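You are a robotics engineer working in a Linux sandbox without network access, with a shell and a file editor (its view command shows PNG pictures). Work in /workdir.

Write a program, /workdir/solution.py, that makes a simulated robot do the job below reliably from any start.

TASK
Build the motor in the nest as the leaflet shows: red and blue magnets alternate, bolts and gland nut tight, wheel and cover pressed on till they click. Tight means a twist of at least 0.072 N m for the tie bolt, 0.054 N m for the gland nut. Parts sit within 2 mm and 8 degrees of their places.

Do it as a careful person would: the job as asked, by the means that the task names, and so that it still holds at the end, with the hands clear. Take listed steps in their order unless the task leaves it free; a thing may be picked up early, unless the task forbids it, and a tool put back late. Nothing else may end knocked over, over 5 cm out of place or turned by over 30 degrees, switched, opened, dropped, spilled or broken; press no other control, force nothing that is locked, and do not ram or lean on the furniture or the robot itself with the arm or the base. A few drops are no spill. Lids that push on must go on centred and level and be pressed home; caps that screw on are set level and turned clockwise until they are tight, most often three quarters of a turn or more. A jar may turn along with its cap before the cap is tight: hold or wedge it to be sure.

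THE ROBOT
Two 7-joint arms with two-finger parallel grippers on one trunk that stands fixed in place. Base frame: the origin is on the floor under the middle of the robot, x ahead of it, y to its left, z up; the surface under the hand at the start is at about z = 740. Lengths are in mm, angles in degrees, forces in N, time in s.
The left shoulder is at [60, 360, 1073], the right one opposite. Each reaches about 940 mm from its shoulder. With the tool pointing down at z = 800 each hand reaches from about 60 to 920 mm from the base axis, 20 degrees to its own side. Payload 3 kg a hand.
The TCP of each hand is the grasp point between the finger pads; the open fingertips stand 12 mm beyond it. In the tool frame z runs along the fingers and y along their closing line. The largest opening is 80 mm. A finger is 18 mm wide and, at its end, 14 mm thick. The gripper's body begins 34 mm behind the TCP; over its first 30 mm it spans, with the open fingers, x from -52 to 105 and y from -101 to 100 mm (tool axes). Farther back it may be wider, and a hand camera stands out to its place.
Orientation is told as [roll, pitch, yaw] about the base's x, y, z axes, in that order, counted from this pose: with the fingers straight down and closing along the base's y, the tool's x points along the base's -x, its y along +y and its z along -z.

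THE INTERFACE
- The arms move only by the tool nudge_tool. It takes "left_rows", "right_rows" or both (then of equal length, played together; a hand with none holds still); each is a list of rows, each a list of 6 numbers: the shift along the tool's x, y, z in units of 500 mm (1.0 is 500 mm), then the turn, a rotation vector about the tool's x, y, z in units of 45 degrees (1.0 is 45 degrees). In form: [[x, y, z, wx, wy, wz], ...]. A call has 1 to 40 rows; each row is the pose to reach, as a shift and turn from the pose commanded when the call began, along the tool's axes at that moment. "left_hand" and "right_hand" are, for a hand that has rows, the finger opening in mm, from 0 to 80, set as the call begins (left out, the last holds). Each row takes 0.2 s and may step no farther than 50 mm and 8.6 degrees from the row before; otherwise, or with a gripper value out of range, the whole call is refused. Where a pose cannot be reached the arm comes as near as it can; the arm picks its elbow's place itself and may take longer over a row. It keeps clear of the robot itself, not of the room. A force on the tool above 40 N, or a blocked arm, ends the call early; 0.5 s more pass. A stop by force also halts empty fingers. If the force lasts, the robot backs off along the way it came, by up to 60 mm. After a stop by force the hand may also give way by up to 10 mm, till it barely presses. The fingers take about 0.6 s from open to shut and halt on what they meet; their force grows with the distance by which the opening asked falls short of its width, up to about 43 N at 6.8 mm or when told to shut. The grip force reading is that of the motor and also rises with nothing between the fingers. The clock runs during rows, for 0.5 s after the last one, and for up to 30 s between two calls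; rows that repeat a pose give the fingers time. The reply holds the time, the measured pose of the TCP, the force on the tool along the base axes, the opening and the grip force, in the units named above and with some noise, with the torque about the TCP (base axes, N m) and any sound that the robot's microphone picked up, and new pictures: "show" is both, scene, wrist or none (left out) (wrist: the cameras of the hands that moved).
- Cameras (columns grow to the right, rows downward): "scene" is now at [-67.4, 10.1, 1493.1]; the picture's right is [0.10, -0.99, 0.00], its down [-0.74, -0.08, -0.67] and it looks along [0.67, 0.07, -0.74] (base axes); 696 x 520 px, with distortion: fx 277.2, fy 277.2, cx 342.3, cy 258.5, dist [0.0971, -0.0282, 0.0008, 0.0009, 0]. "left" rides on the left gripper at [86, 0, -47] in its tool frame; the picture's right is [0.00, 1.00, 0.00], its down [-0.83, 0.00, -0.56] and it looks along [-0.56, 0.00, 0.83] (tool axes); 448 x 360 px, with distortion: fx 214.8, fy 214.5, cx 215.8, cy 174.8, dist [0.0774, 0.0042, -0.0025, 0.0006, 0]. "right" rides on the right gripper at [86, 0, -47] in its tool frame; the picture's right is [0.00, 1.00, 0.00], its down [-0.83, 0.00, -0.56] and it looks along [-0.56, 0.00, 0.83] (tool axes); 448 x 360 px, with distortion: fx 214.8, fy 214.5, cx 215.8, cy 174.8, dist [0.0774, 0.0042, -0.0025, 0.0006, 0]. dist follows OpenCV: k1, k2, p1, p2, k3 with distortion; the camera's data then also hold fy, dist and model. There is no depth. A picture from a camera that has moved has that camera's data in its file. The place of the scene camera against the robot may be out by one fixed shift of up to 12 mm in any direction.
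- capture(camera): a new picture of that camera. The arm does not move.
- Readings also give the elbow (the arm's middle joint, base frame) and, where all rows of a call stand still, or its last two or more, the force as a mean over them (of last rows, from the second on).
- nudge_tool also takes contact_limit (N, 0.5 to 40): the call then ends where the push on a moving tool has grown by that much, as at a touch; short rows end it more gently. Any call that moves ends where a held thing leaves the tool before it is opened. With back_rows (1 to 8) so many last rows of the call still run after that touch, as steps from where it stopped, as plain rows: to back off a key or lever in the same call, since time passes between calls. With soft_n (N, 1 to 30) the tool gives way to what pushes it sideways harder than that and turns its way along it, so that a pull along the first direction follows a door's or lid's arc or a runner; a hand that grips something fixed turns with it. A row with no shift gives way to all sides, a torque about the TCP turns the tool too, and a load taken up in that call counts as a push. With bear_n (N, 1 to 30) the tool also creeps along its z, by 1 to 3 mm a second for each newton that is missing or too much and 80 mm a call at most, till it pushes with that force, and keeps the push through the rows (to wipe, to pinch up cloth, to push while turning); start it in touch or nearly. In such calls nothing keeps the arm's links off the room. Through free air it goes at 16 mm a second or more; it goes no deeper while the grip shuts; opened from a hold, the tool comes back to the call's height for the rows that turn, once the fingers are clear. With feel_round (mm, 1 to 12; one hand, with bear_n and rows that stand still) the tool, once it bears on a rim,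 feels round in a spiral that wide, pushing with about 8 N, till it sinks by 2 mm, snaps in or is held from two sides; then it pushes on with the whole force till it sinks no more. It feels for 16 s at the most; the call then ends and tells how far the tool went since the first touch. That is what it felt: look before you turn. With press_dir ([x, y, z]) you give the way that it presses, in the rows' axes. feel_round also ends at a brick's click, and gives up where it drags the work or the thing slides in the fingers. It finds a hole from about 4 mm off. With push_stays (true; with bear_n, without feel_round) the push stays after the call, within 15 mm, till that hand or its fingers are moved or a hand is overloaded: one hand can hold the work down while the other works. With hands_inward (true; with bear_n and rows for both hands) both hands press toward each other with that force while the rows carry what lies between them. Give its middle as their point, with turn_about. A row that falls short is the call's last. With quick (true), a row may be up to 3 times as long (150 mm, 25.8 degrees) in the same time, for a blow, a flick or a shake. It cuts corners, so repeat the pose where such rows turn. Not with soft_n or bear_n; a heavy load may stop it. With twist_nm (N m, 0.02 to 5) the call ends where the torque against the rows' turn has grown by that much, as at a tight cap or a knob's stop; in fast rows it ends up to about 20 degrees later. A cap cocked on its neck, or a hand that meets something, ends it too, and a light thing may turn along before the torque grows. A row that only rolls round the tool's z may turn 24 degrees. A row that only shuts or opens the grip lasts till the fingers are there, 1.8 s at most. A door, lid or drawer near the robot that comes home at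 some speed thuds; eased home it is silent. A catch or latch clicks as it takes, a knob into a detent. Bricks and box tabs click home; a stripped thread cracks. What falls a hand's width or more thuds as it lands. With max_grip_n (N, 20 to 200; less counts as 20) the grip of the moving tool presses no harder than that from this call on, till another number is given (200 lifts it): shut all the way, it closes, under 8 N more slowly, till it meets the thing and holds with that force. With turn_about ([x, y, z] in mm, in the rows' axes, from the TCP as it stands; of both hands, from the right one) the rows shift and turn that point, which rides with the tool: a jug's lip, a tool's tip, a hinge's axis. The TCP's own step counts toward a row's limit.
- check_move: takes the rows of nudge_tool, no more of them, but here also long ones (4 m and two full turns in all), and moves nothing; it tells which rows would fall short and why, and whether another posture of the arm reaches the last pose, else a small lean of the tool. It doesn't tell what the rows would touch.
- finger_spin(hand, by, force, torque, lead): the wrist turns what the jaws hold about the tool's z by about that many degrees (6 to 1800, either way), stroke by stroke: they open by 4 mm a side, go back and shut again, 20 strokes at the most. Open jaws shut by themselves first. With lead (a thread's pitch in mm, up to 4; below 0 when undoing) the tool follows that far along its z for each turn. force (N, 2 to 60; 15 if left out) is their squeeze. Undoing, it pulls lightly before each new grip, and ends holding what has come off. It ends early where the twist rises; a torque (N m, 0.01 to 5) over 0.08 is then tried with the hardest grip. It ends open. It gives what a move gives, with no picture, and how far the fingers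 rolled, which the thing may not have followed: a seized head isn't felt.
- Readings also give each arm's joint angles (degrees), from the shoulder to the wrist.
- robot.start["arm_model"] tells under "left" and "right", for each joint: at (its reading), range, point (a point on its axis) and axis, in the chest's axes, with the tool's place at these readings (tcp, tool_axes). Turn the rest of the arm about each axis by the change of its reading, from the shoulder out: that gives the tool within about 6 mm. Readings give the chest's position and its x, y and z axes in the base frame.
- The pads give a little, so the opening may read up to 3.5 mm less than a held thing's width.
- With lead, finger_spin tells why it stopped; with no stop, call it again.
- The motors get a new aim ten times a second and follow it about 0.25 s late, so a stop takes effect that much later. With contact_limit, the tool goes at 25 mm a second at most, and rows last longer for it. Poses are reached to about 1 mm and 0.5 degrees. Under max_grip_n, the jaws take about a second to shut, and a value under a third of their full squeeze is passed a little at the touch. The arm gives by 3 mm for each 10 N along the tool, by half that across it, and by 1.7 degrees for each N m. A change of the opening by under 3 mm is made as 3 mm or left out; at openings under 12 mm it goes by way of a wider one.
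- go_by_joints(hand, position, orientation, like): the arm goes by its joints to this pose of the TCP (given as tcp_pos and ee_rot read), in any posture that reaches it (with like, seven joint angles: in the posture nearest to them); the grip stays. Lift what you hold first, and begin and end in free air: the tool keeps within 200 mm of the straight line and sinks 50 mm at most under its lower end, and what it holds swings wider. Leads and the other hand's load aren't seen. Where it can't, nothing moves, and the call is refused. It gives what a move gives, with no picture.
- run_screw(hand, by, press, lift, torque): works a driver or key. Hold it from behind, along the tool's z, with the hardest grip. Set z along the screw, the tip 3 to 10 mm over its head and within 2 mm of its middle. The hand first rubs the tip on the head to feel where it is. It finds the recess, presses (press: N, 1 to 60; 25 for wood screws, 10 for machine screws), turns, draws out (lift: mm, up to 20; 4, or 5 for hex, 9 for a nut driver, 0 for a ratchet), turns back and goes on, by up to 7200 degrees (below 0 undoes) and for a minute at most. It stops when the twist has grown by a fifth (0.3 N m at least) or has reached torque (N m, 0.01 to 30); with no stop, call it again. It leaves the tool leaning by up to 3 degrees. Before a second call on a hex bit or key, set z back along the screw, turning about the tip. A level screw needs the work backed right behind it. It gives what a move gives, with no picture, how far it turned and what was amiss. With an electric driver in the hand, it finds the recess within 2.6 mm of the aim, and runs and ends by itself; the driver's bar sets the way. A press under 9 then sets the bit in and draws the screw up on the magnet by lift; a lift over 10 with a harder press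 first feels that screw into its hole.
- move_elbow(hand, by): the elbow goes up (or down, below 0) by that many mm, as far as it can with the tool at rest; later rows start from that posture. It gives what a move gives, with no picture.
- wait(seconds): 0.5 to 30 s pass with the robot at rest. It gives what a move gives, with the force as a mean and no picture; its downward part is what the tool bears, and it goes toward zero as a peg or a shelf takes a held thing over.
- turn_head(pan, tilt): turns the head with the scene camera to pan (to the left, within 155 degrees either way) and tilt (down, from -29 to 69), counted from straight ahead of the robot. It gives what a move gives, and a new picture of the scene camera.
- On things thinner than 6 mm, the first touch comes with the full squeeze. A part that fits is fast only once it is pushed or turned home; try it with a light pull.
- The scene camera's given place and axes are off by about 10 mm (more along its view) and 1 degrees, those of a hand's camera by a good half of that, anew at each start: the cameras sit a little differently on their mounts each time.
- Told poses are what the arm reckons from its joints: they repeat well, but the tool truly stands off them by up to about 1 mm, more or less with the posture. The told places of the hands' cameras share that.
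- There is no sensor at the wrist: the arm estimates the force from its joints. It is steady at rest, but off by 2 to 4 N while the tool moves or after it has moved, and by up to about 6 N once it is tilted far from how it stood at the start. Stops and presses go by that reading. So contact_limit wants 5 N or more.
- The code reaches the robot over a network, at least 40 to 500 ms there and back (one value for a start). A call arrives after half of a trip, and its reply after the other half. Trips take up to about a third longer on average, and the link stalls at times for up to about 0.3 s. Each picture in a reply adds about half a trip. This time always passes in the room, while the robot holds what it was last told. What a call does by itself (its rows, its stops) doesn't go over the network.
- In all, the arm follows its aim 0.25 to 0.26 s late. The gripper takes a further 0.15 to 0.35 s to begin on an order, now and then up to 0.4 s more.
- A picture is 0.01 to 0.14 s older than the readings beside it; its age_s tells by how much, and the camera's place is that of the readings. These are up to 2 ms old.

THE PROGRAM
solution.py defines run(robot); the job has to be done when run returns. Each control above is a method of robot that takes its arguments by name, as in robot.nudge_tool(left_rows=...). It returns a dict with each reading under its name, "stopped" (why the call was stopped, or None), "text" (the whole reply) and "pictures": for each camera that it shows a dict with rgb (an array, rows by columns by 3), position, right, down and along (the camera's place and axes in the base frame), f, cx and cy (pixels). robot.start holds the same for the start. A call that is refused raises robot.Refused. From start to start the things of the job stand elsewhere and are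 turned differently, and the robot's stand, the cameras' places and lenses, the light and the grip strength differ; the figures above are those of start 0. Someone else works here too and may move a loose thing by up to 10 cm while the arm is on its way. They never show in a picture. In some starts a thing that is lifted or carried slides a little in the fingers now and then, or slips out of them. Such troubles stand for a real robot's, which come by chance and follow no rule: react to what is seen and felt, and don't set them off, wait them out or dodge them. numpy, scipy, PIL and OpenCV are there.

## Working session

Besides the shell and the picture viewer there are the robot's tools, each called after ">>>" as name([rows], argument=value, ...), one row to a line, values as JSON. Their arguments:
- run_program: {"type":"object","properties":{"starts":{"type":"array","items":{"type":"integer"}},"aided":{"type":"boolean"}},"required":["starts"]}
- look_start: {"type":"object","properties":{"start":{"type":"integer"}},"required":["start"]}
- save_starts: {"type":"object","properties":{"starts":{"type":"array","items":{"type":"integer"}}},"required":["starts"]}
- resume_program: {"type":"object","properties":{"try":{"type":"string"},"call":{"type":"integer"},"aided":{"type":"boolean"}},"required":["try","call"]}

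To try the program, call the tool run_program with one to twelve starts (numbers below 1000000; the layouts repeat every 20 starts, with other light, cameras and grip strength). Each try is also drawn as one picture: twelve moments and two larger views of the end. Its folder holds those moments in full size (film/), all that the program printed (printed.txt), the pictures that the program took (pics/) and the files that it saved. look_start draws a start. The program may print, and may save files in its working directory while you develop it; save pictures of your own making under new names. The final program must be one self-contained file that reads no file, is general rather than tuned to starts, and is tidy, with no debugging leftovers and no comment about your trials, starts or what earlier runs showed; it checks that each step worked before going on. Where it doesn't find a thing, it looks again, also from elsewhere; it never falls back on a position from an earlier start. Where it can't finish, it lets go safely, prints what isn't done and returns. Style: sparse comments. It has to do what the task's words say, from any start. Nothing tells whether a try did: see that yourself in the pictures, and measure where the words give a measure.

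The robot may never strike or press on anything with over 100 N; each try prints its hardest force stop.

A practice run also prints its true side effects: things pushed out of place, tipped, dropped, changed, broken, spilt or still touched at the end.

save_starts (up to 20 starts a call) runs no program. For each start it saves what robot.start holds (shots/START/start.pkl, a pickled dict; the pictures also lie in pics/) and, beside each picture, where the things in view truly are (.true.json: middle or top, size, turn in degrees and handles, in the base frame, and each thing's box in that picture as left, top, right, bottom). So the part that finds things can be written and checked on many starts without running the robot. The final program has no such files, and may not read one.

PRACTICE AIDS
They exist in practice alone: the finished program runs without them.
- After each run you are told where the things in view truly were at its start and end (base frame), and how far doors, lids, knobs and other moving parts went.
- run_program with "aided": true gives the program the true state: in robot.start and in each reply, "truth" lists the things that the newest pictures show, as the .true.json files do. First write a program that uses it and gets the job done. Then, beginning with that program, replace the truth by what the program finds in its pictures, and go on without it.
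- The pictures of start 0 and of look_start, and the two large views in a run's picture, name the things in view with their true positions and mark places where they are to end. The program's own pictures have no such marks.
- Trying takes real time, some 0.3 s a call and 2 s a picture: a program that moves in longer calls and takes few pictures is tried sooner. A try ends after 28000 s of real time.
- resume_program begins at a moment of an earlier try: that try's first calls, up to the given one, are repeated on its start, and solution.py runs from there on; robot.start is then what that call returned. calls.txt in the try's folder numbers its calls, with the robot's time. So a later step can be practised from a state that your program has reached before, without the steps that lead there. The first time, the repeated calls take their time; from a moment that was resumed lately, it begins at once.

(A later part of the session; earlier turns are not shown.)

```bash
cd /workdir/dev; cat v3_arm.py v4_bench.py
```

```text
# ---------------------------------------------------------------- arms

TABLE = 740.0
MOUNT = pose(85.8, 0, -47.3) @ pose(yaw=90, roll=-34.27)
WRIST_BACK, WRIST_OUT, UPPER_ARM, FOREARM, STRETCH = 207.0, 88.0, 326.6, 392.8, 712.0

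# The hand in the tool's frame.
PALM = Shape(Slab(box(22, 101), -64, -34), Slab(box(11, 20, -41), -64, -34), Slab(box(18, 16, 88), -75, -33),
             Slab(box(25, 8, 47), -80, -58))
CUFF = Shape(Slab(box(32, 103), -105, -64), Slab(box(11, 20, -41), -105, -64), Slab(Disc(50), -265, -105))
HAND_SKIN = np.vstack([PALM.skin(11), CUFF.skin(30)])


@functools.lru_cache(None)
def fingers(gap, grown=0.0):
    steps = ((9, 0, 14.6, 6, 12), (9, 0, 18, -6, 6), (9.5, 4, 21, -14, -6), (10.5, 4, 26, -34, -14))
    return Shape(*(Slab(box(a + grown, (outer - inner) / 2 + grown, 0, side * (gap + inner + outer) / 2), z0, z1 + grown / 2)
                   for side in (-1, 1) for a, inner, outer, z0, z1 in steps))


def hand_at(T, gap):
    return [(shape, T) for shape in (fingers(round(gap), 1.0), PALM, CUFF)]


def heading(T):
    return yaw_of(T @ DOWN)


def lean(T):
    return tilt_of(T @ DOWN)


class Trouble(Exception):
    """A step did not go as it should; it may be tried again."""


class Arm:
    """One arm. Its poses are in the frame that its camera's reported place defines."""

    def __init__(self, robot, side):
        self.robot, self.side = robot, side
        self.sign = 1 if side == "left" else -1
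        start = robot.start
        model = start["arm_model"][side]
        chest, axes = np.array(start["chest position"]), np.array(start["chest axes"])
        self.pivots, self.axes = chest + model["point"] @ axes, model["axis"] @ axes
        self.zero, self.limits, self.shoulder = np.array(model["at"]), np.array(model["range"]).T, self.pivots[0]
        self.end = pose(*chest + model["tcp"] @ axes)
        self.end[:3, :3] = Rotation.from_matrix((model["tool_axes"] @ axes).T).as_matrix()
        self.home = pose(360, self.sign * 380, 1090) @ DOWN
        self.fix, self.shift, self.bias = np.eye(4), np.zeros(3), np.zeros(3)
        self.part = self.grasp = self.hold = None
        self.clicks = 0
        self.read(start)
        self.aim = self.told.copy()
        self.opening = self.gap

    def read(self, reply):
        key = self.side + "_"
        roll, pitch, yaw = reply[key + "ee_rot"]
        self.told = pose(*reply[key + "tcp_pos"], yaw, roll, pitch) @ DOWN
        self.force = np.array(reply[key + "contact_force"], float)
        self.gap, self.joints = reply[key + "finger_gap"], np.array(reply[key + "joint angles"])
        self.reply = reply
        self.clicks += any("heard" in line and ("click" in line or "snap" in line) for line in reply["text"].splitlines())
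        return reply

    @property
    def tool(self):
        return shifted(self.told, *-self.bias)

    @property
    def target(self):
        return shifted(self.aim, *-self.bias)

    @property
    def load(self):
        """The pose of the part in the hand."""
        return self.tool @ inv(self.grasp)

    def chain(self, joints):
        """The tool's pose and the joints' pivots and axes at these angles."""
        turns = Rotation.from_rotvec(self.axes * (joints - self.zero)[:, None], degrees=True).as_matrix()
        T, pivots, axes = np.eye(4), [], []
        for turn, pivot, axis in zip(turns, self.pivots, self.axes):
            pivots.append(apply(T, pivot))
            axes.append(T[:3, :3] @ axis)
            T = T @ np.block([[turn, (pivot - turn @ pivot)[:, None]], [0, 0, 0, 1]])
        return T @ self.end, np.array(pivots), np.array(axes)

    def posture(self, T):
        """Joint angles for this pose with the elbow well up, or None."""
        joints = easy = np.array([-self.sign * self.bearing(T), 10, 0, 115, 0, 60, np.clip(self.swing(T), -190, 100)])
        stiff = 0.002 * np.array([0.3, 0.1, 2.0, 0.1, 0.5, 0.1, 0.02])
        for _ in range(40):
            now, pivots, axes = self.chain(joints)
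            J = np.vstack([np.radians(np.cross(axes, now[:3, 3] - pivots)).T, 4 * axes.T])
            error = np.r_[T[:3, 3] - now[:3, 3], 4 * untwist(T @ inv(now))[3:]]
            step = np.linalg.solve(J.T @ J + np.diag(stiff + 0.02), J.T @ error + stiff * (easy - joints))
            joints = np.clip(joints + step / max(1, np.abs(step).max() / 25), self.limits[0] + 6, self.limits[1] - 6)
            if np.abs(step).max() < 0.3:
                break
        return joints if np.linalg.norm(error) < 3 else None

    def bearing(self, T):
        return np.degrees(np.arctan2(T[..., 1, 3] - self.shoulder[1], T[..., 0, 3] - self.shoulder[0]))

    def swing(self, T):
        """The last joint's angle for this pose, about: it can go from -209 to 119."""
        return wrap(self.sign * (heading(T) - self.bearing(T)) + 45) - 45

    def wrist(self, T):
        axis = T[..., :3, 2]
        centre = T[..., :3, 3] - WRIST_BACK * axis
        back = self.shoulder - centre
        return centre + WRIST_OUT * unit(back - (back * axis).sum(-1, keepdims=True) * axis)

    def stretch(self, T):
        return np.linalg.norm(self.wrist(T) - self.shoulder, axis=-1)

    def bend(self, T):
        """The sixth joint's angle for this pose with the elbow up, about: it can go down to -33."""
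        d, axis = self.wrist(T) - self.shoulder, T[..., :3, 2]
        far, out = np.linalg.norm(d, axis=-1), np.hypot(d[..., 0], d[..., 1])
        forearm = np.arctan2(out, d[..., 2]) + np.arccos(np.clip((FOREARM ** 2 + far ** 2 - UPPER_ARM ** 2) / (2 * FOREARM * far), -1, 1))
        return wrap(np.degrees(np.arctan2((axis * d)[..., :2].sum(-1) / out, axis[..., 2]) - forearm) - 12.1)

    def strain(self, T):
        """How awkward the pose is for this arm; endless where it is out of reach."""
        stretch, swing, across = self.stretch(T), np.abs(self.swing(T) + 45), -self.sign * T[..., 1, 3]
        cost = (0.4 * np.maximum(0, stretch - 690) + 0.004 * stretch + 0.015 * np.abs(self.swing(T))
                + 0.1 * np.maximum(0, swing - 128) + 0.02 * np.maximum(0, across))
        free = (across < 110 + 0.6 * np.maximum(0, T[..., 0, 3] - 430)) & (self.bend(T) > -28)
        return np.where((stretch > 195) & (stretch < STRETCH) & (swing < 152) & free, cost, np.inf)

    def body(self, poses):
        """Points on the hand and under the wrist and forearm."""
        poses = np.asarray(poses)
        wrist = self.wrist(poses)
        back = unit(self.shoulder - wrist)
        side = np.cross(back, UP)
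        under = [wrist + back * b + side * s + UP * (z + 0.25 * b) for b in (0, 50, 100, 150)
                 for s, z in ((-85, -30), (-55, -55), (-25, -65), (0, -65), (25, -65), (55, -55), (85, -30))]
        return np.concatenate([spread(poses, HAND_SKIN), np.stack(under, 1)], 1)

    def drawn_in(self, T, spare=4.0):
        """The pose, moved level toward the shoulder as far as the reach demands."""
        back = unit(np.r_[self.shoulder[:2] - T[:2, 3], 0])
        for _ in range(3):
            T = shifted(T, *back * max(0.0, self.stretch(T) - STRETCH + spare))
        return T

    def leaned(self, T, pivot, spare=6.0):
        """The pose, leaned about the pivot toward the shoulder as far as the reach demands."""
        axis = unit(np.cross(UP, self.shoulder - pivot))
        for angle in np.arange(0, 45, 0.5):
            P = about(pivot, axis * angle) @ T
            if self.stretch(P) < STRETCH - spare:
                break
        return P

    def between(self, A, B, step=40.0, turn=7.5):
        """Poses from A to B, turning the way that the wrist allows."""
        spin = self.sign * (self.swing(B) - self.swing(A)) + self.bearing(B) - self.bearing(A)
        lean_a, lean_b = (untwist(pose(yaw=-heading(T)) @ T @ DOWN)[3:] for T in (A, B))
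        if abs(wrap(spin)) < 12:
            spin = wrap(spin)
        angle = abs(spin) * (1 + np.radians(max(lean(A), lean(B))) / 3) + np.linalg.norm(lean_b - lean_a)
        n = int(max(1, np.ceil(np.linalg.norm(B[:3, 3] - A[:3, 3]) / step), np.ceil(angle / turn)))
        return [pose(*A[:3, 3] + s * (B[:3, 3] - A[:3, 3]), heading(A) + s * spin)
                @ twist(np.r_[0, 0, 0, lean_a + s * (lean_b - lean_a)]) @ DOWN for s in np.arange(1, n + 1) / n]

    def rows(self, poses):
        steps = [untwist(inv(self.aim) @ shifted(T, *self.bias)) for T in poses]
        return [[float(v) for v in np.r_[s[:3] / 500, s[3:] / 45]] for s in steps]

    def reaches(self, *poses):
        """Whether the robot can go through these poses from where it stands."""
        way = [P for A, B in zip((self.target, *poses), poses) for P in self.between(A, B, 250, 50)]
        return "short" not in self.robot.check_move(**{self.side + "_rows": self.rows(way)})["text"]

    def call(self, name, **arguments):
        """A control that leaves the arm where it has come to."""
        reply = self.read(getattr(self.robot, name)(hand=self.side, **arguments))
        self.aim = self.told.copy()
        self.check_hold()
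        return reply

    def play(self, poses, gap=None, rest=0, show=False, **options):
        """Runs through the poses; returns the reason if the arm was stopped on the way."""
        poses = [shifted(T, *self.bias) for T in poses]
        poses += [poses[-1]] * rest
        if gap is not None:
            self.opening = options[self.side + "_hand"] = float(np.clip(gap, 0, 80))
        stopped = None
        while poses and not stopped:
            steps = [untwist(inv(self.aim) @ T) for T in poses[:40]]
            n = next((i for i, s in enumerate(steps) if np.linalg.norm(s[3:]) > 120), len(steps))
            if show and n == len(poses):
                options["show"] = "wrist"
            options[self.side + "_rows"] = [[float(v) for v in np.r_[s[:3] / 500, s[3:] / 45]] for s in steps[:n]]
            stopped = self.read(self.robot.nudge_tool(**options))["stopped"]
            options.pop(self.side + "_hand", None)
            self.aim, poses = poses[n - 1], poses[n:]
            miss = untwist(inv(self.aim) @ self.told)
            if not stopped and (np.linalg.norm(miss[:3]) > 16 or np.linalg.norm(miss[3:]) > 8) and "bear_n" not in options:
                stopped = "fell short"
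        if stopped or "bear_n" in options:
            self.aim = self.told.copy()
        elif rest >= 2 and np.linalg.norm(self.force) < 5 and "contact_limit" not in options:
            self.aim = self.aim @ twist(miss * (0.8, 0.8, 0.8, 0.5, 0.5, 0.5))
        self.check_hold()
        return stopped

    def check_hold(self):
        if self.part and (self.gap < max(1.0, 0.3 * self.hold.width) or "left the tool" in (self.reply["stopped"] or "")):
            part, self.part = self.part, None
            part.pose, part.lost = self.load, True
            raise Trouble(f"the {part.name} slipped out of the {self.side} hand")

    def move(self, T, step=40.0, **options):
        return self.play(self.between(self.target, T, step), **options)

    def swing_to(self, T):
        """Goes to T by the joints, which also puts the elbow up again."""
        goal = shifted(T, *self.bias)
        angles = Rotation.from_matrix((goal @ DOWN)[:3, :3]).as_euler("xyz", degrees=True)
        like = self.posture(T)
        return self.call("go_by_joints", position=goal[:3, 3].tolist(), orientation=angles.tolist(),
                         **({} if like is None else {"like": like.tolist()}))["stopped"]

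    def grip(self, gap, rest=3, **options):
        return self.play([self.target], gap=gap, rest=rest, **options)

    def view(self):
        """The picture that came with the last reply, or a new one."""
        if self.side not in (self.reply.get("pictures") or {}):
            self.play([self.target], rest=2, show=True)
        view = View(self.reply["pictures"][self.side], self.fix, self.shift)
        view.tool = view.told @ inv(MOUNT)
        view.blockers = [(fingers(round(self.gap), 1.0), view.tool)]
        self.bias += 0.7 * (self.told[:3, 3] - view.tool[:3, 3] - self.bias)
        return view


# ---------------------------------------------------------------- moving about the bench

class Bench:
    """What is known to stand where, and moves that keep clear of it."""

    def __init__(self, robot):
        self.robot = robot
        self.arms = [Arm(robot, "left"), Arm(robot, "right")]
        self.parts = kit()
        self.nest = self.leaflet = None

    def other(self, arm):
        return self.arms[arm is self.arms[0]]

    def things(self, *without):
        return [(shape, self.nest) for shape in FIXTURES] + [
            (p.shape, p.pose) for p in self.parts.values() if p.pose is not None and p not in without]

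    def props(self):
        return [(PROPS, self.nest), (LEAFLET, self.nest @ pose(180) if self.leaflet is None else self.leaflet)]

    def around(self, point, *without):
        return [(shape, T) for shape, T in self.things(*without) if shape.distance(apply(inv(T), point)) < 130]

    def rise(self, points, side, above, *without):
        """How far each set of points has to rise to clear all things by these margins."""
        x, y, z = np.moveaxis(points, -1, 0)
        need = TABLE + above - z
        low, high = points.min((0, 1)), points.max((0, 1))
        for shape, T in self.things(*without) + self.props() + [(WALLS, self.nest)]:
            for slab in shape.slabs:
                corners = apply(T, slab.points)
                a, b = corners.min(0) - side, corners.max(0) + (side, side, above)
                if (b < low).any() or (a[:2] > high[:2]).any():
                    continue
                near = (z < b[2]) & (x > a[0]) & (x < b[0]) & (y > a[1]) & (y < b[1])
                if near.any():
                    near[near] = hull(corners).outside(points[near]) < side
                    need[near] = np.maximum(need[near], b[2] - z[near])
        return need.max(-1)

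    def bulk(self, arm, poses, gap):
        """Points on the hand, its fingers and its load at these poses."""
        points = [fingers(round(gap)).skin(8)]
        if arm.part:
            points.append(apply(inv(arm.grasp), arm.part.shape.skin(8)))
        return np.concatenate([arm.body(poses), spread(poses, np.vstack(points))], 1)

    def route(self, arm, T, gap):
        """Rows that go up, across and down to T; a load is carried no higher than it must be."""
        A = arm.target
        line = np.array([A] + arm.between(A, T, 10.0, 2.5))
        floor = 25 if arm.part or apart(A, T) < 130 else 135
        poses, z = line, line[:, 2, 3].copy()
        if arm.part and apart(A, T) > 60:
            z[1:-1] = z.min()
        along = np.linspace(0, max(apart(A, T), 4.0 * len(line)), len(line))
        fall = np.maximum(0, np.abs(along[:, None] - along) - 20)
        for _ in range(3):
            poses = np.array([arm.drawn_in(shifted(P, z=h - P[2, 3]), 0) for P, h in zip(line, z)])
            points = self.bulk(arm, poses, gap)
            need = np.maximum(self.rise(points, 12, 14), TABLE + floor - points[..., 2].min(1))
            z = ((z + np.maximum(need, 0))[None] - fall).max(1)
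            z = np.minimum(np.maximum.accumulate(z), np.maximum.accumulate(z[::-1])[::-1])
            if need.max() < 1:
                break
        if z.max() > max(TABLE + 480, A[2, 3] + 1):
            raise Trouble(f"the {arm.side} hand has no free way")
        poses = [arm.drawn_in(shifted(P, z=h - P[2, 3]), 0) for P, h in zip(line, z)]
        step = 30.0 if arm.part else 45.0
        rows = arm.between(A, poses[0], step / 2) + poses[:1] if z[0] > A[2, 3] + 1 else [A]
        for P, following in zip(poses, poses[1:] + [None]):
            jump = following is not None and untwist(inv(rows[-1]) @ following)
            if following is None or np.linalg.norm(jump[:3]) > step or np.linalg.norm(jump[3:]) > 7.7:
                rows += arm.between(rows[-1], P, 48.0, 8.4)
        return rows + (poses[-1:] * 2 + arm.between(poses[-1], T, step / 2) if z[-1] > T[2, 3] + 1 else [T])

    def travel(self, arm, T, gap=None, **options):
        if abs(arm.joints[2]) > 28 and not arm.part:
            aim = arm.aim
            arm.call("move_elbow", by=150)
            arm.aim = aim
        rows = self.route(arm, T, max(arm.gap, gap or 0))
        if gap is not None and gap > arm.opening + 1:
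            rows = self.clear_first(arm, rows, gap)
        stopped = arm.play(rows, gap=gap, **options)
        if stopped:
            raise Trouble(f"the {arm.side} arm was stopped on its way ({stopped})")

    def clear_first(self, arm, rows, gap):
        """Plays the rows up to where the fingers have room to open that far, and returns the rest."""
        tight = self.rise(spread([arm.target] + rows, fingers(round(gap)).skin(8)), 4, 4) > 0
        n = min(int(np.argmin(tight)), len(rows) - 1)
        if n:
            arm.play(rows[:n])
        return rows[n:]

    def stand_back(self):
        for arm in self.arms:
            arm.move(shifted(arm.target, z=max(0, 1085 - arm.target[2, 3])), gap=80)
            arm.swing_to(arm.home)

    def send_home(self, arm):
        if np.abs(untwist(inv(arm.home) @ arm.tool)).max() > 20:
            if arm.target[2, 3] < 1040:
                self.travel(arm, arm.drawn_in(pose(*arm.target[:2, 3], 1060, heading(arm.target)) @ DOWN, 15))
            arm.swing_to(arm.home)

    def look(self, arm, T, gap=None):
        self.travel(arm, T, gap, rest=3, show=True)
        return arm.view()

    def viewpoint(self, arm, point, facing, height=115.0, slant=22.0, *without):
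        """A free pose in reach from which the camera sees the point from about that direction and height."""
        poses, costs, things = [], [], self.around(point, *without)
        for turn, extra, less in itertools.product((0, 25, -25, 50, -50, 90, -90), (0, 25, 55, 100, 160), (0, 16)):
            h = height + extra
            ahead = MOUNT[0, 3] - h * np.tan(np.radians(slant - less))
            T = arm.leaned(pose(*point, facing + turn) @ pose(ahead, 0, h + MOUNT[2, 3]) @ DOWN, point)
            poses.append(T)
            costs.append(0.6 * abs(turn) + 0.4 * extra + 0.5 * less + 0.3 * lean(T) + 0.5 * arm.strain(T))
        costs = np.where(self.rise(self.bulk(arm, poses, 80), 15, 16) > 0, np.inf, costs)
        order = [i for i in np.argsort(costs) if np.isfinite(costs[i])]
        if not order:
            raise Trouble(f"the {arm.side} hand cannot get a view")
        open_ones = (i for i in order if unhidden(np.array([point]), (poses[i] @ MOUNT)[:3, 3], things)[0])
        return poses[next(open_ones, order[0])]

    def sideways(self, arm, T):
        """The direction square to the pose's that leaves the wrist most room."""
        return heading(T) - arm.sign * 90 * np.sign(arm.swing(T) + 45)
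```

```bash
cd /workdir/dev; cat v5_sight.py
```

```text
# ---------------------------------------------------------------- seeing

def attitudes(part, cloud, upright):
    """The turns in which to try the part on a cloud."""
    period = part.plug[1] if part.plug else part.period
    level = [pose(yaw=a) for a in range(0, period or 1, 10)]
    if upright:
        return level
    offsets = cloud - cloud.mean(0)
    x, y, z = np.linalg.eigh(offsets.T @ offsets)[1][:, -1]
    along, slope = np.degrees(np.arctan2(y, x)), np.degrees(np.arccos(np.clip(z, -1, 1)))
    axes = [(along + a, 90) for a in range(0, 180 if part.flips else 360, 12)] + [(along, slope), (along + 180, 180 - slope)]
    axes += [(a, tilt) for a in range(0, 360, 30) for tilt in ((25, 55) if part.flips else (25, 55, 125, 155))]
    turns = [pose(yaw=a, pitch=tilt) @ pose(yaw=spin) for a, tilt in axes
             for spin in range(0, period or 1, 90 if tilt == 90 or period > 90 else 30)]
    return turns + level + ([] if part.flips else [R @ pose(roll=180) for R in level])


class Sight(Bench):
    def find_nest(self):
        """A first place for the nest, from the pale fixtures on the green mat in the scene camera's picture."""
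        g = lattice(450, 6.0)
        tops = np.max([np.where(s.outline.outside(g) < -3, s.z1, 0) for shape in FIXTURES for s in shape.slabs], 0)
        gap = np.min([s.outline.outside(g) for shape in FIXTURES for s in shape.slabs], 0)
        pale, green = (g + tops[:, None] * UP)[tops > 0][::4], g[(gap > 8) & (gap < 30) & (g[:, 0] < 60)][::8]
        shifts = lattice(260, 5.0) + (640, 50, TABLE)
        for pan, tilt in ((0, 48), (12, 42), (-12, 54)):
            view = View(self.robot.turn_head(pan=pan, tilt=tilt)["pictures"]["scene"])
            red = view.tint[..., 0] - np.median(sample(view.tint[..., 0], view.project(shifts[None, ::7])))
            red, found = np.clip(red / 0.25, 0, 1), []
            for yaw in range(-12, 13, 3):
                on, off = (sample(red, view.project(shifts[:, None] + apply(pose(yaw=yaw), p))).mean(1) for p in (pale, green))
                found.append(((on - off).max(), *shifts[(on - off).argmax()], yaw))
            score, *place = max(found)
            if score > 0.45:
                return pose(*place)
        raise Trouble("the nest is not in sight")

    def find_leaflet(self, views):
        """Its foot is where none of the views shows the mat."""
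        step, g = 4.0, lattice(520, 4.0)
        bare = np.zeros(len(g), bool)
        for view in views:
            uv = view.project(apply(self.nest, g))
            mat = np.median(view.tint[view.tint[..., 0] < np.percentile(view.tint[..., 0], 25)], 0)
            bare |= (np.linalg.norm(sample(view.tint, uv) - mat, axis=-1) < 0.12) & view.within(uv)
        bare = bare.reshape(261, 261).T.astype(np.float32)
        inside, outside = (box(200 + d, 210 + d, 200).rim(12)[0] for d in (-4, 4))
        shifts, found = lattice(200, step)[:, :2] + (220, 0), []
        for yaw in range(-30, 31, 2):
            a, b = (sample(bare, (shifts[:, None] + p[p[:, 0] < 120] @ pose(yaw=yaw)[:2, :2].T) / step + 130).mean(1)
                    for p in (outside, inside))
            found.append(((a - b).max(), *shifts[(a - b).argmax()], 0, yaw))
        score, *place = max(found)
        if score > 0.4:
            self.leaflet = self.nest @ pose(*place)

    def on_bench(self, points):
        x, y, _ = np.moveaxis(apply(inv(self.nest), points), -1, 0)
        return (x > -335) & (x < 400) & (np.abs(y) < 628)

    def strangers(self, view):
        """For each pixel: 1 where something unknown shows, -1 on the bare mat or a bare fixture, 0 where it is not told."""
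        fixtures = [(shape, self.nest) for shape in FIXTURES]
        known = view.outline(self.things()[len(FIXTURES):] + view.blockers + self.props(), 2)
        known |= view.outline([(NEST_PLATE, self.nest)], 2) & ~view.outline([(Shape(NEST.slabs[1]), self.nest)], -2)
        near, within = view.outline(fixtures, 3), view.outline(fixtures, -2) & ~known
        uv = np.mgrid[:view.size[1]:4, :view.size[0]:4][::-1].transpose(1, 2, 0) + 1.5
        known |= ~np.kron(self.on_bench(view.on_level(uv, TABLE)).reshape(uv.shape[:2]), np.ones((4, 4), bool))
        bare = ~known & ~near
        mat = np.median(view.tint[bare], 0) if bare.sum() > 3000 else np.array([-0.25, -0.2])
        pale = np.median(view.tint[within], 0) - mat if within.sum() > 300 else np.array([0.3, -0.07])
        off = view.tint - mat
        off -= (near * np.clip(off @ pale / (pale @ pale), 0, 1.1))[..., None] * pale
        return np.where(known, 0, np.where(np.linalg.norm(off, axis=2) > 0.135, 1, -1)).astype(np.int8)

    def lumps(self, views, centre, span, step, heights):
        """Clouds of points, largest first, at which the views agree that something unknown stands."""
        points = lattice(span, step, heights) + (*centre[:2], TABLE)
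        masks = [cv2.dilate(self.strangers(view).astype(np.float32), np.ones((2, 2))) for view in views]

        def votes(q):
            return np.array([sample(mask, uv) * view.within(uv) for mask, view, uv in
                             ((m, v, v.project(q)) for m, v in zip(masks, views))])

        kept = np.concatenate([(votes(q) > 0.4).sum(0) >= 2 for q in np.array_split(points, 20)]) & self.on_bench(points)
        things = self.things() + self.props()
        for shape, T in things:
            kept[kept] = shape.distance(apply(inv(T), points[kept])) > 1
        q = points[kept]
        vote = votes(q)
        for row, view in zip(vote, views):
            row[row != 0] *= unhidden(q[row != 0], view.camera[:3, 3], things)
        kept[kept] = (vote > 0.4).sum(0) >= 2 + 3 * (vote < -0.6).sum(0)
        side = int(np.sqrt(len(points) / len(heights)))
        labels, count = ndimage.label(kept.reshape(side, side, -1), np.ones((3, 3, 3)))
        clouds = [points[kept][labels.ravel()[kept] == i + 1] for i in range(count)]
        return sorted(clouds, key=len, reverse=True)

    def overview(self, arm, height=300):
        """Pictures of this arm's half of the bench."""
        self.send_home(self.other(arm))
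        views = []
        for x, y, turn in ((-200, 130, 0), (-200, 400, 0), (60, 420, 0), (80, 130, 0), (-30, 330, -90), (-30, 250, 90)):
            T = pose(*apply(self.nest, (x, arm.sign * y, height)), turn * arm.sign) @ DOWN
            views.append(self.look(arm, arm.drawn_in(T, 12), 80))
        return views

    def calibrate(self, arm):
        """Finds how the hand's camera sits, and the nest as this arm sees it; returns an overview."""
        self.send_home(self.other(arm))
        views = []
        for turn, height, ahead, tip in ((0, 230, -60, 0), (0, 160, -15, 0), (95, 160, -15, 0), (-80, 160, -15, 0),
                                         (-80, 175, -15, 20), (-80, 175, -15, -18), (-170, 160, -15, 0), (-170, 215, 20, 0)):
            centre = pose(*self.nest[:2, 3], TABLE + 40, arm.bearing(self.nest) + arm.sign * turn)
            views.append(self.look(arm, arm.drawn_in(centre @ pose(pitch=tip) @ pose(ahead, 0, height - 40) @ DOWN), 80))
            if len(views) == 1 and arm is self.arms[0]:
                self.nest = scan(views, NEST, [self.nest], lattice(66, 2.0), blur=1.6)[0][1]
        marks = np.array([(0, 0, 40), (40, 40, 40), (-40, 40, 40), (0, -40, 40)])
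        seen = [view.project(apply(scan([view], NEST, [self.nest], lattice(26, 2.0), blur=1.6)[0][1], marks)) for view in views]
        sigma = np.array([6, 6, 6, 0.8, 0.8, 0.8, 20, 20, 0.7, 3])

        def place(x, view):
            return inv(view.told @ twist(x[:6])) @ self.nest @ pose(*x[6:])

        def misfit(x):
            return np.concatenate([(v.pixels(apply(place(x, v), marks)) - uv).ravel() / 2 for v, uv in zip(views, seen)]
                                  + [x / sigma])

        first = least_squares(misfit, np.zeros(10), loss="cauchy").x
        first = refine(views, NEST, place, np.zeros(10), sigma / 4, (), (7, 5, 4, 3, 2), first, 0.15).x
        overview = self.overview(arm)
        fit = refine(views + overview, NEST, place, np.zeros(10), sigma / 4, (), (3, 2, 1.5, 1.5), first, 0.15)
        if fit.score < 0.4:
            raise Trouble(f"the {arm.side} camera could not be checked against the nest")
        arm.fix, found = twist(fit.x[:6]), self.nest @ pose(*fit.x[6:])
        if arm is self.arms[0]:
            self.nest = shifted(found, z=TABLE - found[2, 3])
        change = self.nest[:3, 3] - found[:3, 3]
        arm.shift, arm.bias = arm.shift + change, arm.bias - change
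        for view in overview:
            view.correct(arm.fix, change)
        return overview

    def look_round(self, point, height, count, *without):
        """Views of the point from up to four sides, by the arm that is best placed."""
        arm = min(self.arms, key=lambda a: np.linalg.norm(a.shoulder - point) + 0.15 * np.linalg.norm(a.tool[:3, 3] - point))
        self.send_home(self.other(arm))
        facing = arm.bearing(pose(*point))
        return [self.look(arm, self.viewpoint(arm, point, facing + arm.sign * turn, height, 22, *without), 80)
                for turn in ((0, -90, -170, 85) if count < 4 else (85, 0, -90, -170))[:count]]

    def recognise(self, part, views, cloud, upright):
        """The pose at the cloud in which the part matches the views best."""
        centre, others = cloud.mean(0), self.around(cloud.mean(0), part)
        poses = np.array([pose(*centre) @ R @ pose(*-part.shape.middle) for R in attitudes(part, cloud, upright)])
        poses[:, 2, 3] += TABLE - spread(poses, part.shape.points)[..., 2].min(1)
        ups = self.rise(spread(poses, part.shape.skin(6)), -2, 0, part)
        poses = [*poses, *(shifted(T, z=up) for T, up in zip(poses, ups) if up > 1.5)]
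        found = [T for _, T in scan(views, part.shape, poses, lattice(24 if upright else 10, 1.5), others)]
        resting = [T for T in found if abs(wrap(tilt_of(T), 90)) < 0.5][:2 if upright else 6]
        fits = [settle(views, part.shape, T, (2, 2, 0.2, 0.6, 0.6, 5), others) for T in resting]
        for T in [] if upright else found[:6]:
            fits.append(settle(views, part.shape, T, (2, 2, 2, 8, 8, 8), others, windows=(5, 4, 3, 2, 1.5, 1.5)))
            fits[-1].score -= 0.06
        return max(fits, key=lambda fit: fit.score)

    def identify(self, parts, clouds, views, upright):
        """Looks at one cloud after another till each of the parts has turned up; returns those that have not."""
        fits, best = [], []
        for cloud in clouds:
            try:
                close = self.look_round(np.r_[cloud.mean(0)[:2], TABLE + 15], 200 if upright else 150, 2 if upright else 3)
            except Trouble:
                continue
            fits.append([(self.recognise(part, close, cloud, upright), close) for part in parts])
            scores = np.array([[fit.score for fit, _ in row] for row in fits])
            best = [(parts[j], *fits[i][j]) for i, j in zip(*linear_sum_assignment(scores, True)) if scores[i, j] > 0.42]
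            if len(best) == len(parts) and min(fit.score for _, fit, _ in best) > 0.5:
                break
        for part, fit, _ in best:
            part.pose, part.lost = fit.pose, False
        for part, _, close in best:
            if part.plug and not self.orient(part, close + views):
                part.lost = not self.orient(part, self.look_round(part.middle, 150, 4, part))
        return [part for part in parts if part.pose is None or part.lost]

    def orient(self, part, views):
        """Turns the part's pose to where its white connector shows; false if the views do not tell."""
        middle, period = part.plug
        spot = np.array([(0, y, z) for y in (-3, 0, 3) for z in (-1.5, 1.5)]) + middle
        others, shine = [(Shape(part.shape.slabs[0]), part.pose), *self.around(part.middle, part)], []
        for turn in range(0, 360, period):
            levels = np.vstack([view.colours(apply(part.pose @ pose(yaw=turn), spot), others, view.image) for view in views])
            shine.append((np.median(levels.min(1)) if len(levels) > 3 else 0, turn))
        (second, _), (first, turn) = sorted(shine)[-2:]
        if first > 1.5 * second + 15:
            part.pose = part.pose @ pose(yaw=turn)
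        return first > 1.5 * second + 15

    def redness(self, magnet, views, points):
        """Well over 0 where these points of the magnet look red, well under 0 where they look blue."""
        others = [(shape, self.nest) for shape in FIXTURES]
        tints = np.vstack([view.colours(apply(magnet.pose, points), others, view.tint) for view in views])
        return float(np.median(tints @ (1, -1))) if len(tints) else 0.0

    def survey(self):
        self.stand_back()
        self.nest = self.find_nest()
        views = [view for arm in self.arms for view in self.calibrate(arm)]
        self.find_leaflet(views)
        for part in self.parts.values():
            part.pose = None if part.home is None else self.nest @ part.home
        missing = [part for part in self.parts.values() if part.pose is None]
        for height in (None, 340, 270):
            views = [view for arm in self.arms for view in self.overview(arm, height)] if height else views
            clouds = self.lumps(views, self.nest[:3, 3], 640, 4, (3, 9, 16, 26, 40, 56, 72))[:len(missing) + 5]
            clouds[:len(missing)] = sorted(clouds[:len(missing)], key=lambda cloud: cloud[0, 1])
            missing = self.identify(missing, clouds, views, height != 270)
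            if not missing:
                return
        raise Trouble(f"the {missing[0].name} was not found")

    def find(self, part):
        """Looks for a lost part: round where it was last, then all over the bench."""
        last = part.pose
        middle = apply(last, part.shape.middle)
        try:
            views = self.look_round(np.r_[middle[:2], TABLE + 20], 210, 4, part)
            for part.pose in [self.nest @ T for T in (part.home, part.seat) if T is not None]:
                if np.linalg.norm((part.middle - middle)[:2]) < 70 and self.confirm(part, views, 3, 0.55):
                    part.lost = False
                    return
            for span, step, height in ((150, 2.5, 0), (640, 4, 300), (640, 4, 260)):
                part.pose = None
                if height:
                    views = [view for arm in self.arms for view in self.overview(arm, height)]
                heights = (2, 4.5, 7, 10, 14, *range(18, 80 if height else 160, 8 if height else 4))
                clouds = self.lumps(views, self.nest[:3, 3] if height else middle, span, step, heights)
                if not self.identify([part], clouds[:5], views, False):
                    return
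        finally:
            part.pose = last if part.lost else part.pose
        raise Trouble(f"the {part.name} was not found")

    def face(self, part):
        """The point of the part to aim the camera at."""
        points = apply(part.pose, part.shape.points)
        return np.r_[part.middle[:2], max(part.middle[2], points[:, 2].max() - 20)]

    def confirm(self, part, views, span, least=0.3):
        """Corrects the part's pose from the views; false if they do not show it within the span."""
        others = self.around(part.middle, part)
        turns = (-6, -3, 0, 3, 6) if part.period and span > 3 else (0,)
        T = scan(views, part.shape, [part.pose @ pose(yaw=a) for a in turns], lattice(span, 1.0), others)[0][1]
        fit = settle(views, part.shape, T, (1.5, 1.5, 0.5, 0.6, 0.6, 3), others, windows=(3, 2, 1.5, 1.5))
        if fit.score > least:
            part.pose = fit.pose
        return fit.score > least

    def check_grasp(self, arm, view):
        """Corrects the grasp for what the part has moved in the fingers."""
        def place(x, _):
            return inv(view.camera) @ view.tool @ twist(x) @ inv(arm.grasp)

        fit = refine([view], arm.part.shape, place, np.zeros(6), (0.25, 0.3, 1.0, 0.7, 1.2, 0.5), windows=(3, 2, 1.5, 1.5), slack=0.15)
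        arm.grasp = arm.grasp @ inv(twist(fit.x))
        return fit
```

```bash
cd /workdir/dev; cat v6_plans.py; echo ------; cat old/v6_hands_ctx4.py
```

```text
# ---------------------------------------------------------------- choosing how to take things

@functools.lru_cache(None)
def grasps(part, fine):
    """All tool poses, in the part's frame, at which only the pads touch it; their holds, flaws, and fitness for placing."""
    near, found = HAND_SKIN[np.linalg.norm(HAND_SKIN, axis=1) < 125], []
    upright_only = part.shape in (DRIVER, WHEEL, COVER, NUT)
    for hold, pitch in itertools.product(part.holds, range(-180, 180, 5 if fine else 10)):
        pads = fingers(round(hold.width + 2.5)).skin(4)
        corner = np.clip(6.5 * np.sin(np.radians(2 * pitch)), -5, 5) * (part.shape.height < 25)
        offs = [(0, corner)]
        if fine:
            offs += [(k * hold.aside, corner) for k in (-1, -0.5, 0.5, 1)] if hold.aside else [(0, x) for x in (-5.5, -3, 3, 5.5)]
        for (aside, along), jaw in itertools.product(offs, hold.jaws or range(0, 360, 10 if fine else 15)):
            G = pose(z=hold.z, yaw=jaw) @ pose(aside, pitch=pitch) @ DOWN @ pose(along, 0, -hold.short)
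            if hold.jaws or not jaw:
                free = part.shape.distance(apply(G, pads)).min() > 0.2 and part.shape.distance(apply(G, near)).min() > 3
            if free:
                placing = hold.placing and (not pitch and not along if upright_only else abs(pitch) <= 15 and not aside)
                found.append((G, hold, 0.3 * abs(aside) + 0.8 * abs(along - corner), placing))
    return tuple(np.array(column) for column in zip(*found))


@functools.lru_cache(None)
def touches(gap):
    """Leans of the hand, each with the lowest edge of a fingertip at the origin."""
    found = []
    for pitch, roll, side in itertools.product(range(-40, 41, 10), range(-30, 31, 10), (-1, 1)):
        R = pose(roll=roll) @ pose(pitch=pitch) @ DOWN
        tip = apply(R, [(x, side * (gap / 2 + y), 12) for x in (-9, 9) for y in (0, 14)])
        if side * roll <= 0:
            found.append(shifted(R, *-tip[tip[:, 2] < tip[:, 2].min() + 0.1].mean(0)))
    return np.array([pose(yaw=yaw) @ T for T in found for yaw in range(0, 360, 15)])


def hand_gap(A, gap_a, poses, gap_b):
    """How much room there is between a hand at A and one at each of the poses; the fingers need less of it."""
    back = inv(A) @ np.asarray(poses)
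    tips, body, mine = spread(back, fingers(round(gap_b)).skin(4)), spread(back, HAND_SKIN), fingers(round(gap_a))
    return np.min([mine.distance(tips).min(1) + 5, mine.distance(body).min(1)]
                  + [shape.distance(points).min(1) for shape in (PALM, CUFF) for points in (tips, body)], 0)


class Plan:
    def __init__(self, cost, arm, part_pose, grasp, hold, placing=True, opening=0.0):
        self.cost, self.arm, self.pose, self.grasp, self.hold = cost, arm, part_pose, grasp, hold
        self.placing, self.opening = placing, opening


class Planner(Sight):
    def guises(self, part):
        """The poses in which the part looks as it does now."""
        P = part.pose
        if not part.period and 6 < tilt_of(P) < 174:
            P = P @ pose(yaw=np.degrees(np.arctan2(P[2, 1], P[2, 0])))
        return [P, P @ part.flip] if part.flips else [P]

    def crowding(self, arm, poses, *without):
        """A cost for poses that bring the hand's body near to things."""
        cost, near = np.zeros(len(poses)), np.arange(len(poses))
        for side, above, price in ((15, 12, 3.0), (8, 5, 4.0), (4, 2.5, np.inf)):
            parts = [i[self.rise(arm.body(poses[i]), side, above, *without) > 0] for i in np.split(near, range(600, len(near), 600))
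                     if len(i)]
            near = np.concatenate(parts) if parts else near
            cost[near] += price
        return cost

    def picks(self, part, fine=False):
        """The ways to take the part from where it lies, best first."""
        G, holds, flaws, placing = grasps(part, fine)
        plans = []
        for P, hold in itertools.product(self.guises(part), part.holds):
            T = P @ G
            chosen = np.flatnonzero((holds == hold) & (lean(T) < 43) & (np.abs(T[:, 2, 1]) < 0.45))
            if not len(chosen):
                continue
            T = T[chosen]
            tips = [self.rise(spread(T, fingers(round(gap)).skin(5)), 0.6, 0.6, part)
                    for gap in (hold.width, hold.girth + 6, hold.girth + 13)]
            palm = self.rise(spread(T, PALM.skin(11)), 5, 2.8, part)
            back = np.max([0 * palm, palm, *tips[:2]], 0) / np.cos(np.radians(lean(T)))
            T[:, :3, 3] -= back[:, None] * T[:, :3, 2]
            roomy = tips[2] < back + 0.1
            base = (0.9 * lean(T) + 2.0 * back + 3.0 * ~roomy + 40 * np.abs(T[:, 2, 1]) + flaws[chosen]
                    + 6.0 * (hold is not part.holds[0]))
            base[hold.short + back > 11.6] = np.inf
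            for arm in self.arms:
                cost = base + arm.strain(T)
                ok = np.flatnonzero(np.isfinite(cost))
                cost[ok] += self.crowding(arm, T[ok], part)
                plans += [Plan(cost[i], arm, P, inv(P) @ T[i], hold, placing[chosen[i]], hold.girth + (13 if roomy[i] else 6))
                          for i in ok if np.isfinite(cost[i])]
        return sorted(plans, key=lambda plan: plan.cost)

    def goal(self, part):
        """Where the part belongs, judged from the part that it goes onto."""
        T = self.nest @ part.seat
        if part.onto:
            base = self.parts[part.onto]
            seat = self.nest @ base.seat
            turn = yaw_of(inv(seat) @ base.pose)
            B = base.pose @ pose(yaw=-turn + (wrap(turn, base.period) if base.period else 0))
            T = shifted(B, z=seat[2, 3] - B[2, 3]) @ inv(base.seat) @ part.seat
        return T

    def drop(self, part, poses, hold):
        """How far over its seat the part has to be let go to keep the fingertips off the motor."""
        return np.maximum(0, np.max([self.rise(spread(poses, fingers(round(gap)).skin(5)), 0.2, 0.7, part)
                                     for gap in (hold.width + 1, hold.girth + 6)], 0))

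    def placements(self, arm, part, grasp, hold, start):
        """The cost of each way to put the part in with this grasp, and its goal; best first."""
        goals = np.array([self.goal(part) @ pose(yaw=a) for a in range(0, 360, part.period or 15)])
        T = goals @ grasp
        cost = arm.strain(T) + 0.01 * np.abs(arm.swing(T) - arm.swing(start))
        cost[arm.stretch(pose(z=part.entry + 10) @ T) > STRETCH] = np.inf
        ok = np.flatnonzero(np.isfinite(cost))
        if len(ok):
            drop = self.drop(part, T[ok], hold)
            T[ok, 2, 3] += drop
            cost[ok] += np.where(drop > part.loose, np.inf, 0.7 * drop) + self.crowding(arm, T[ok], part)
        return np.sort(cost), goals[np.argsort(cost)]

    def direct_plan(self, part, picks):
        """The best of the picks from which the part can go straight into the motor."""
        best, least, cheapest = None, np.inf, np.inf
        for plan in [p for p in picks if p.placing][:150]:
            if plan.cost + cheapest > least + 3:
                break
            cost = self.placements(plan.arm, part, plan.grasp, plan.hold, plan.pose @ plan.grasp)[0][0]
            cheapest = min(cheapest, cost)
            if plan.cost + cost < least:
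                best, least = plan, plan.cost + cost
        return best

    def meetings(self, arm, part, grasp, hold):
        """Plans, best first, for the other hand to take the part over in the air so that it can put it in."""
        other, plans = self.other(arm), []
        G, holds, _, placing = grasps(part, False)
        straight = np.flatnonzero(placing & (G[:, 2, 2] < -0.999))
        spots = [(x, y, TABLE + 130) for x in (400, 460, 520) for y in (-70, 0, 70)]
        turns = [pose(yaw=way) @ pose(roll=-arm.sign * tilt) @ pose(yaw=spin) @ DOWN
                 for way in (-25, 0, 25) for tilt in range(15, 91, 15) for spin in range(0, 360, 15)]
        A = np.array([shifted(R, *spot) for spot in spots for R in turns])
        A = A[np.isfinite(arm.strain(A))]
        for mine, i in itertools.product([grasp, part.flip @ grasp][:1 + part.flips], straight):
            room = hand_gap(mine, hold.girth + 7, [G[i] @ pose(z=-d) for d in (0, 15, 40)], holds[i].girth + 13).min()
            if room < 6.5:
                continue
            B = A @ inv(mine) @ G[i]
            cost = (arm.strain(A) + other.strain(B) + other.strain(B @ pose(z=-110)) + (lean(A) ** 2 + 1.5 * lean(B) ** 2) / 1500
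                    + 0.5 * max(0, 14 - room) + self.placements(other, part, G[i], holds[i], other.home)[0][0])
            cost[(arm.sign * (arm.wrist(A) - other.wrist(B))[:, 1] < 250) | (lean(B) > 95)] = np.inf
            best = np.argsort(cost)[:60]
            best = best[np.isfinite(cost[best])]
            if len(best):
                load = spread(A[best] @ inv(mine), part.shape.skin(8))
                points = [load, arm.body(A[best]), *(other.body(B[best] @ pose(z=-d)) for d in (0, 55, 110))]
                ups = np.maximum(self.rise(np.concatenate(points, 1), 25, 22, part), TABLE + 45 - load[..., 2].min(1))
                plans += [Plan(cost[k] + up / 15, other, shifted(A[k] @ inv(mine), z=up), G[i], holds[i], opening=mine)
                          for k, up in zip(best, ups)]
        return sorted(plans, key=lambda plan: plan.cost)

    def drags(self, part):
        """Ways, best first, to draw the part out of a tight spot with a fingertip on its top: (arm, opening, pose, shift)."""
        start, middle, skin = part.pose, part.middle, apply(part.pose, part.shape.skin(4))
        radius = -hull(skin).outside(middle)
        spots = np.array([middle, *(middle + Disc(0.55 * radius).p[::3] @ np.eye(2, 3))])
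        spots[:, 2] = [skin[np.linalg.norm((skin - spot)[:, :2], axis=1) < 4, 2].max(initial=middle[2]) for spot in spots]
        height, found = spots[:, 2].max() - skin[:, 2].min(), []

        def free(arm, gap, T, i):
            i = i[np.isfinite(arm.strain(T[i]))]
            i = i[self.rise(spread(T[i], PALM.skin(11)), 4, 2.5, part) <= 0] if len(i) else i
            i = i[self.rise(spread(T[i], fingers(gap).skin(6)), 2, 1, part) <= 0] if len(i) else i
            return i[self.rise(arm.body(T[i]), 4, 2.5, part) <= 0] if len(i) else i

        options = []
        for arm, gap, spot in itertools.product(self.arms, (0, 80), spots):
            T = pose(*spot) @ touches(gap)
            T = T[free(arm, gap, T, np.arange(len(T)))]
            cost = 0.15 * lean(T) + arm.strain(T) + self.crowding(arm, T, part)
            options += [(arm, gap, spot - middle, T[np.argsort(cost)[:40]], np.sort(cost)[:40])] * bool(len(T))
        for way in Disc(1).p @ np.eye(2, 3):
            alive = [np.arange(len(T)) for _, _, _, T, _ in options]
            for length in range(10, 131, 10):
                alive = [free(arm, gap, pose(*way * length) @ T, i) for (arm, gap, _, T, _), i in zip(options, alive)]
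                if not any(map(len, alive)) or self.rise((skin + way * length)[None], 0, -1, part)[0] > 0:
                    break
                if length % 30 == 0 or length == 20:
                    part.pose = shifted(start, *way * length)
                    after = min([plan.cost for plan in self.picks(part)[:1]] + [70 - 0.1 * length - np.sqrt(sum(map(len, alive)))])
                    part.pose = start
                    found += [(after + cost[i[0]] + length / 25 + 3 * max(0, off @ way + 0.6 * height - radius),
                               arm, gap, T[i[0]], way * length) for (arm, gap, off, T, cost), i in zip(options, alive) if len(i)]
        return sorted(found, key=lambda drag: drag[0])
------


# ---------------------------------------------------------------- taking things

@functools.lru_cache(None)
def grasps(part):
    """All tool poses, in the part's frame, at which only the pads touch it; their holds; which suit for placing."""
    found = []
    for hold, pitch in itertools.product(part.holds, range(-180, 180, 10)):
        near = HAND_SKIN[np.linalg.norm(HAND_SKIN, axis=1) < 125]
        pads = fingers(round(hold.width + 2.5)).skin(4)
        corner = np.clip(6.5 * np.sin(np.radians(2 * pitch)), -5, 5) * (part.shape.height < 25)
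        for jaw in hold.jaws or range(0, 360, 15):
            G = pose(z=hold.z, yaw=jaw) @ pose(pitch=pitch) @ DOWN @ pose(corner, 0, -hold.short)
            if hold.jaws or not jaw:
                free = part.shape.distance(apply(G, pads)).min() > 0.2 and part.shape.distance(apply(G, near)).min() > 3
            if free:
                found.append((G, hold, hold.placing and abs(pitch) <= (0 if part.shape is DRIVER else 40)))
    return tuple(np.array(column) for column in zip(*found))


class Plan:
    def __init__(self, cost, arm, part_pose, grasp, hold, placing, opening):
        self.cost, self.arm, self.pose, self.grasp, self.hold = cost, arm, part_pose, grasp, hold
        self.placing, self.opening = placing, opening


class Hands(Sight):
    def guises(self, part):
        """The poses in which the part looks as it does now."""
        P = part.pose
        if not part.period and 6 < tilt_of(P) < 174:
            P = P @ pose(yaw=np.degrees(np.arctan2(P[2, 1], P[2, 0])))
        return [P, P @ pose(z=part.shape.height, roll=180)] if part.flips else [P]

    def crowding(self, arm, poses, *without):
        """A cost for poses that bring the hand's body near to things."""
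        body = arm.body(poses)
        return (np.where(self.rise(body, 4, 2.5, *without) > 0, np.inf, 0)
                + 4.0 * (self.rise(body, 8, 5, *without) > 0) + 3.0 * (self.rise(body, 15, 12, *without) > 0))

    def picks(self, part, arms):
        """The ways to take the part from where it lies, best first."""
        G, holds, placing = grasps(part)
        plans = []
        for P, hold in itertools.product(self.guises(part), part.holds):
            T = P @ G
            chosen = np.flatnonzero((holds == hold) & (lean(T) < 43) & (np.abs(T[:, 2, 1]) < 0.45))
            if not len(chosen):
                continue
            T = T[chosen]
            pads = [fingers(round(gap)).skin(5) for gap in (hold.width, hold.girth + 6, hold.girth + 13)]
            tips = [self.rise(spread(T, p), 0.6, 0.6, part) for p in pads]
            back = np.maximum(0, np.maximum(tips[0], tips[1])) / np.cos(np.radians(lean(T)))
            T[:, :3, 3] -= back[:, None] * T[:, :3, 2]
            roomy = tips[2] < back + 0.1
            base = 0.9 * lean(T) + 2.0 * back + 3.0 * ~roomy + 40 * np.abs(T[:, 2, 1]) + 6.0 * (hold is not part.holds[0])
            base[hold.short + back > 11.6] = np.inf
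            for arm in arms:
                cost = base + arm.strain(T)
                ok = np.flatnonzero(np.isfinite(cost))
                if len(ok):
                    cost[ok] += self.crowding(arm, T[ok], part)
                plans += [Plan(cost[i], arm, P, inv(P) @ T[i], hold, placing[chosen[i]], hold.girth + (13 if roomy[i] else 6))
                          for i in ok if np.isfinite(cost[i])]
        return sorted(plans, key=lambda plan: plan.cost)

    def goal(self, part):
        """Where the part belongs, judged from the part that it goes onto."""
        T = self.nest @ part.seat
        if part.onto:
            base = self.parts[part.onto]
            seat = self.nest @ base.seat
            turn = yaw_of(inv(seat) @ base.pose)
            B = base.pose @ pose(yaw=-turn + (wrap(turn, base.period) if base.period else 0))
            T = shifted(B, z=seat[2, 3] - B[2, 3]) @ inv(base.seat) @ part.seat
        return T

    def drop(self, part, poses, hold):
        """How far over its seat the part has to be let go to keep the fingertips off the motor."""
        return np.maximum(0, np.max([self.rise(spread(poses, fingers(round(gap)).skin(5)), 0.2, 0.7, part)
                                     for gap in (hold.width + 1, hold.girth + 6)], 0))

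    def placement(self, arm, part, grasp, hold, start):
        """The cost of the best way to put the part in with this grasp, and its goal."""
        goals = np.array([self.goal(part) @ pose(yaw=a) for a in range(0, 360, part.period or 15)])
        T = goals @ grasp
        cost = arm.strain(T) + 0.01 * np.abs(arm.swing(T) - arm.swing(start))
        cost[arm.stretch(pose(z=part.entry + 10) @ T) > STRETCH] = np.inf
        ok = np.flatnonzero(np.isfinite(cost))
        if len(ok):
            drop = self.drop(part, T[ok], hold)
            T[ok, 2, 3] += drop
            cost[ok] += np.where(drop > part.loose, np.inf, 0.7 * drop) + self.crowding(arm, T[ok], part)
        return cost.min(), goals[cost.argmin()]

    def direct_plan(self, part, picks):
        """The best of the picks from which the part can go straight into the motor."""
        best, least, cheapest = None, np.inf, np.inf
        for plan in [p for p in picks if p.placing][:150]:
            if plan.cost + cheapest > least + 3:
                break
            cost = 0.0 if part.shape is DRIVER else self.placement(plan.arm, part, plan.grasp, plan.hold,
                                                                   plan.pose @ plan.grasp)[0]
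            cheapest = min(cheapest, cost)
            if plan.cost + cost < least:
                best, least = plan, plan.cost + cost
        return best

    def take(self, part, plan, views):
        """Looks once more from just above, then grips the part."""
        arm, T = plan.arm, plan.pose @ plan.grasp
        wide = min(80, plan.opening + 16)
        clear = self.rise(spread([T], fingers(round(plan.opening)).skin(5)), 10, 9)[0]
        view = self.look(arm, arm.drawn_in(shifted(T, z=max(clear, 12)), 0), wide)
        part.pose = plan.pose
        if not self.confirm(part, [*views, view], 3):
            raise Trouble(f"the {part.name} is not where it was")
        T = part.pose @ plan.grasp
        way = unit(UP - T[2, 1] * T[:3, 1])
        arm.move(shifted(T, *way * (arm.target[2, 3] - T[2, 3])), gap=plan.opening, rest=3)
        arm.move(T, contact_limit=10, rest=2)
        if np.linalg.norm(arm.tool[:3, 3] - T[:3, 3]) > 2.5:
            raise Trouble(f"the fingers were stopped short of the {part.name}")
        self.close_on(arm, part, plan.grasp @ twist(untwist(inv(T) @ arm.tool) * (1, 0, 1, 0, 1, 0)), plan.hold)

    def close_on(self, arm, part, grasp, hold):
        arm.grip(0, rest=4)
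        if not hold.width - 4 < arm.gap < hold.girth + 2.5 or arm.gap < 1:
            arm.grip(hold.girth + 8)
            raise Trouble(f"the {part.name} was not gripped well")
        arm.part, arm.grasp, arm.hold, part.pose = part, grasp, hold, None

    def let_go(self, arm, at=None):
        part, arm.part = arm.part, None
        part.pose = arm.load if at is None else at
        arm.grip(arm.hold.girth + 7, rest=4)

    def set_aside(self, arm):
        """Sets the held part down, the way up that it is, on a free place that either hand can get at."""
        part, now = arm.part, arm.load
        level = twist(np.r_[0, 0, 0, 0 if now[2, 2] > 0 else 180, 0, 0])
        level[2, 3] = -apply(level, part.shape.points)[:, 2].min()
        spots = lattice(420, 20) + (530, self.nest[1, 3], TABLE)
        spots = spots[(spots[:, 0] > 380) & (spots[:, 0] < 720)]
        rings = [spots[:, None] + Disc(r).p @ np.eye(2, 3) + UP * z for r, z in ((0, 6), (part.shape.radius + 22, 6), (75, 44), (115, 55))]
        spots = spots[self.rise(np.concatenate(rings, 1), 14, 2) <= 0]
        way = np.linalg.norm(spots - now[:3, 3], axis=1) + np.linalg.norm(spots - self.nest[:3, 3], axis=1)
        places = np.array([pose(*spot, yaw) @ level for spot in spots[np.argsort(way)[:25]] for yaw in range(0, 360, 30)])
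        T = places @ arm.grasp
        cost = (np.repeat(np.sort(way)[:25], 12) / 40 + arm.strain(T) + self.crowding(arm, T)
                + 0.02 * np.abs(arm.swing(T) - arm.swing(arm.tool)))
        if not np.isfinite(cost.min()):
            raise Trouble(f"there is no room to set the {part.name} down")
        T = T[cost.argmin()]
        self.travel(arm, shifted(T, z=8), rest=1)
        arm.move(shifted(T, z=-1), contact_limit=7, rest=2)
        self.let_go(arm, places[cost.argmin()])

    def fetch(self, part):
        """Takes the part so that it can be put in; returns the arm that holds it."""
        picks = self.picks(part, self.arms)
        plan = self.direct_plan(part, picks)
        if plan is None or lean(plan.pose @ plan.grasp) > 5:
            self.set_aside(self.pick(part, picks[0]))
            plan = self.direct_plan(part, self.picks(part, self.arms))
        return self.pick(part, plan)

    def pick(self, part, plan):
        arm = plan.arm
        self.send_home(self.other(arm))
        views = [self.look(arm, self.viewpoint(arm, self.face(part), self.sideways(arm, plan.pose @ plan.grasp), 115, 22, part), 80)]
        if not self.confirm(part, views, 7):
            raise Trouble(f"the {part.name} is not where it was")
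        self.take(part, plan, views)
        return arm
```

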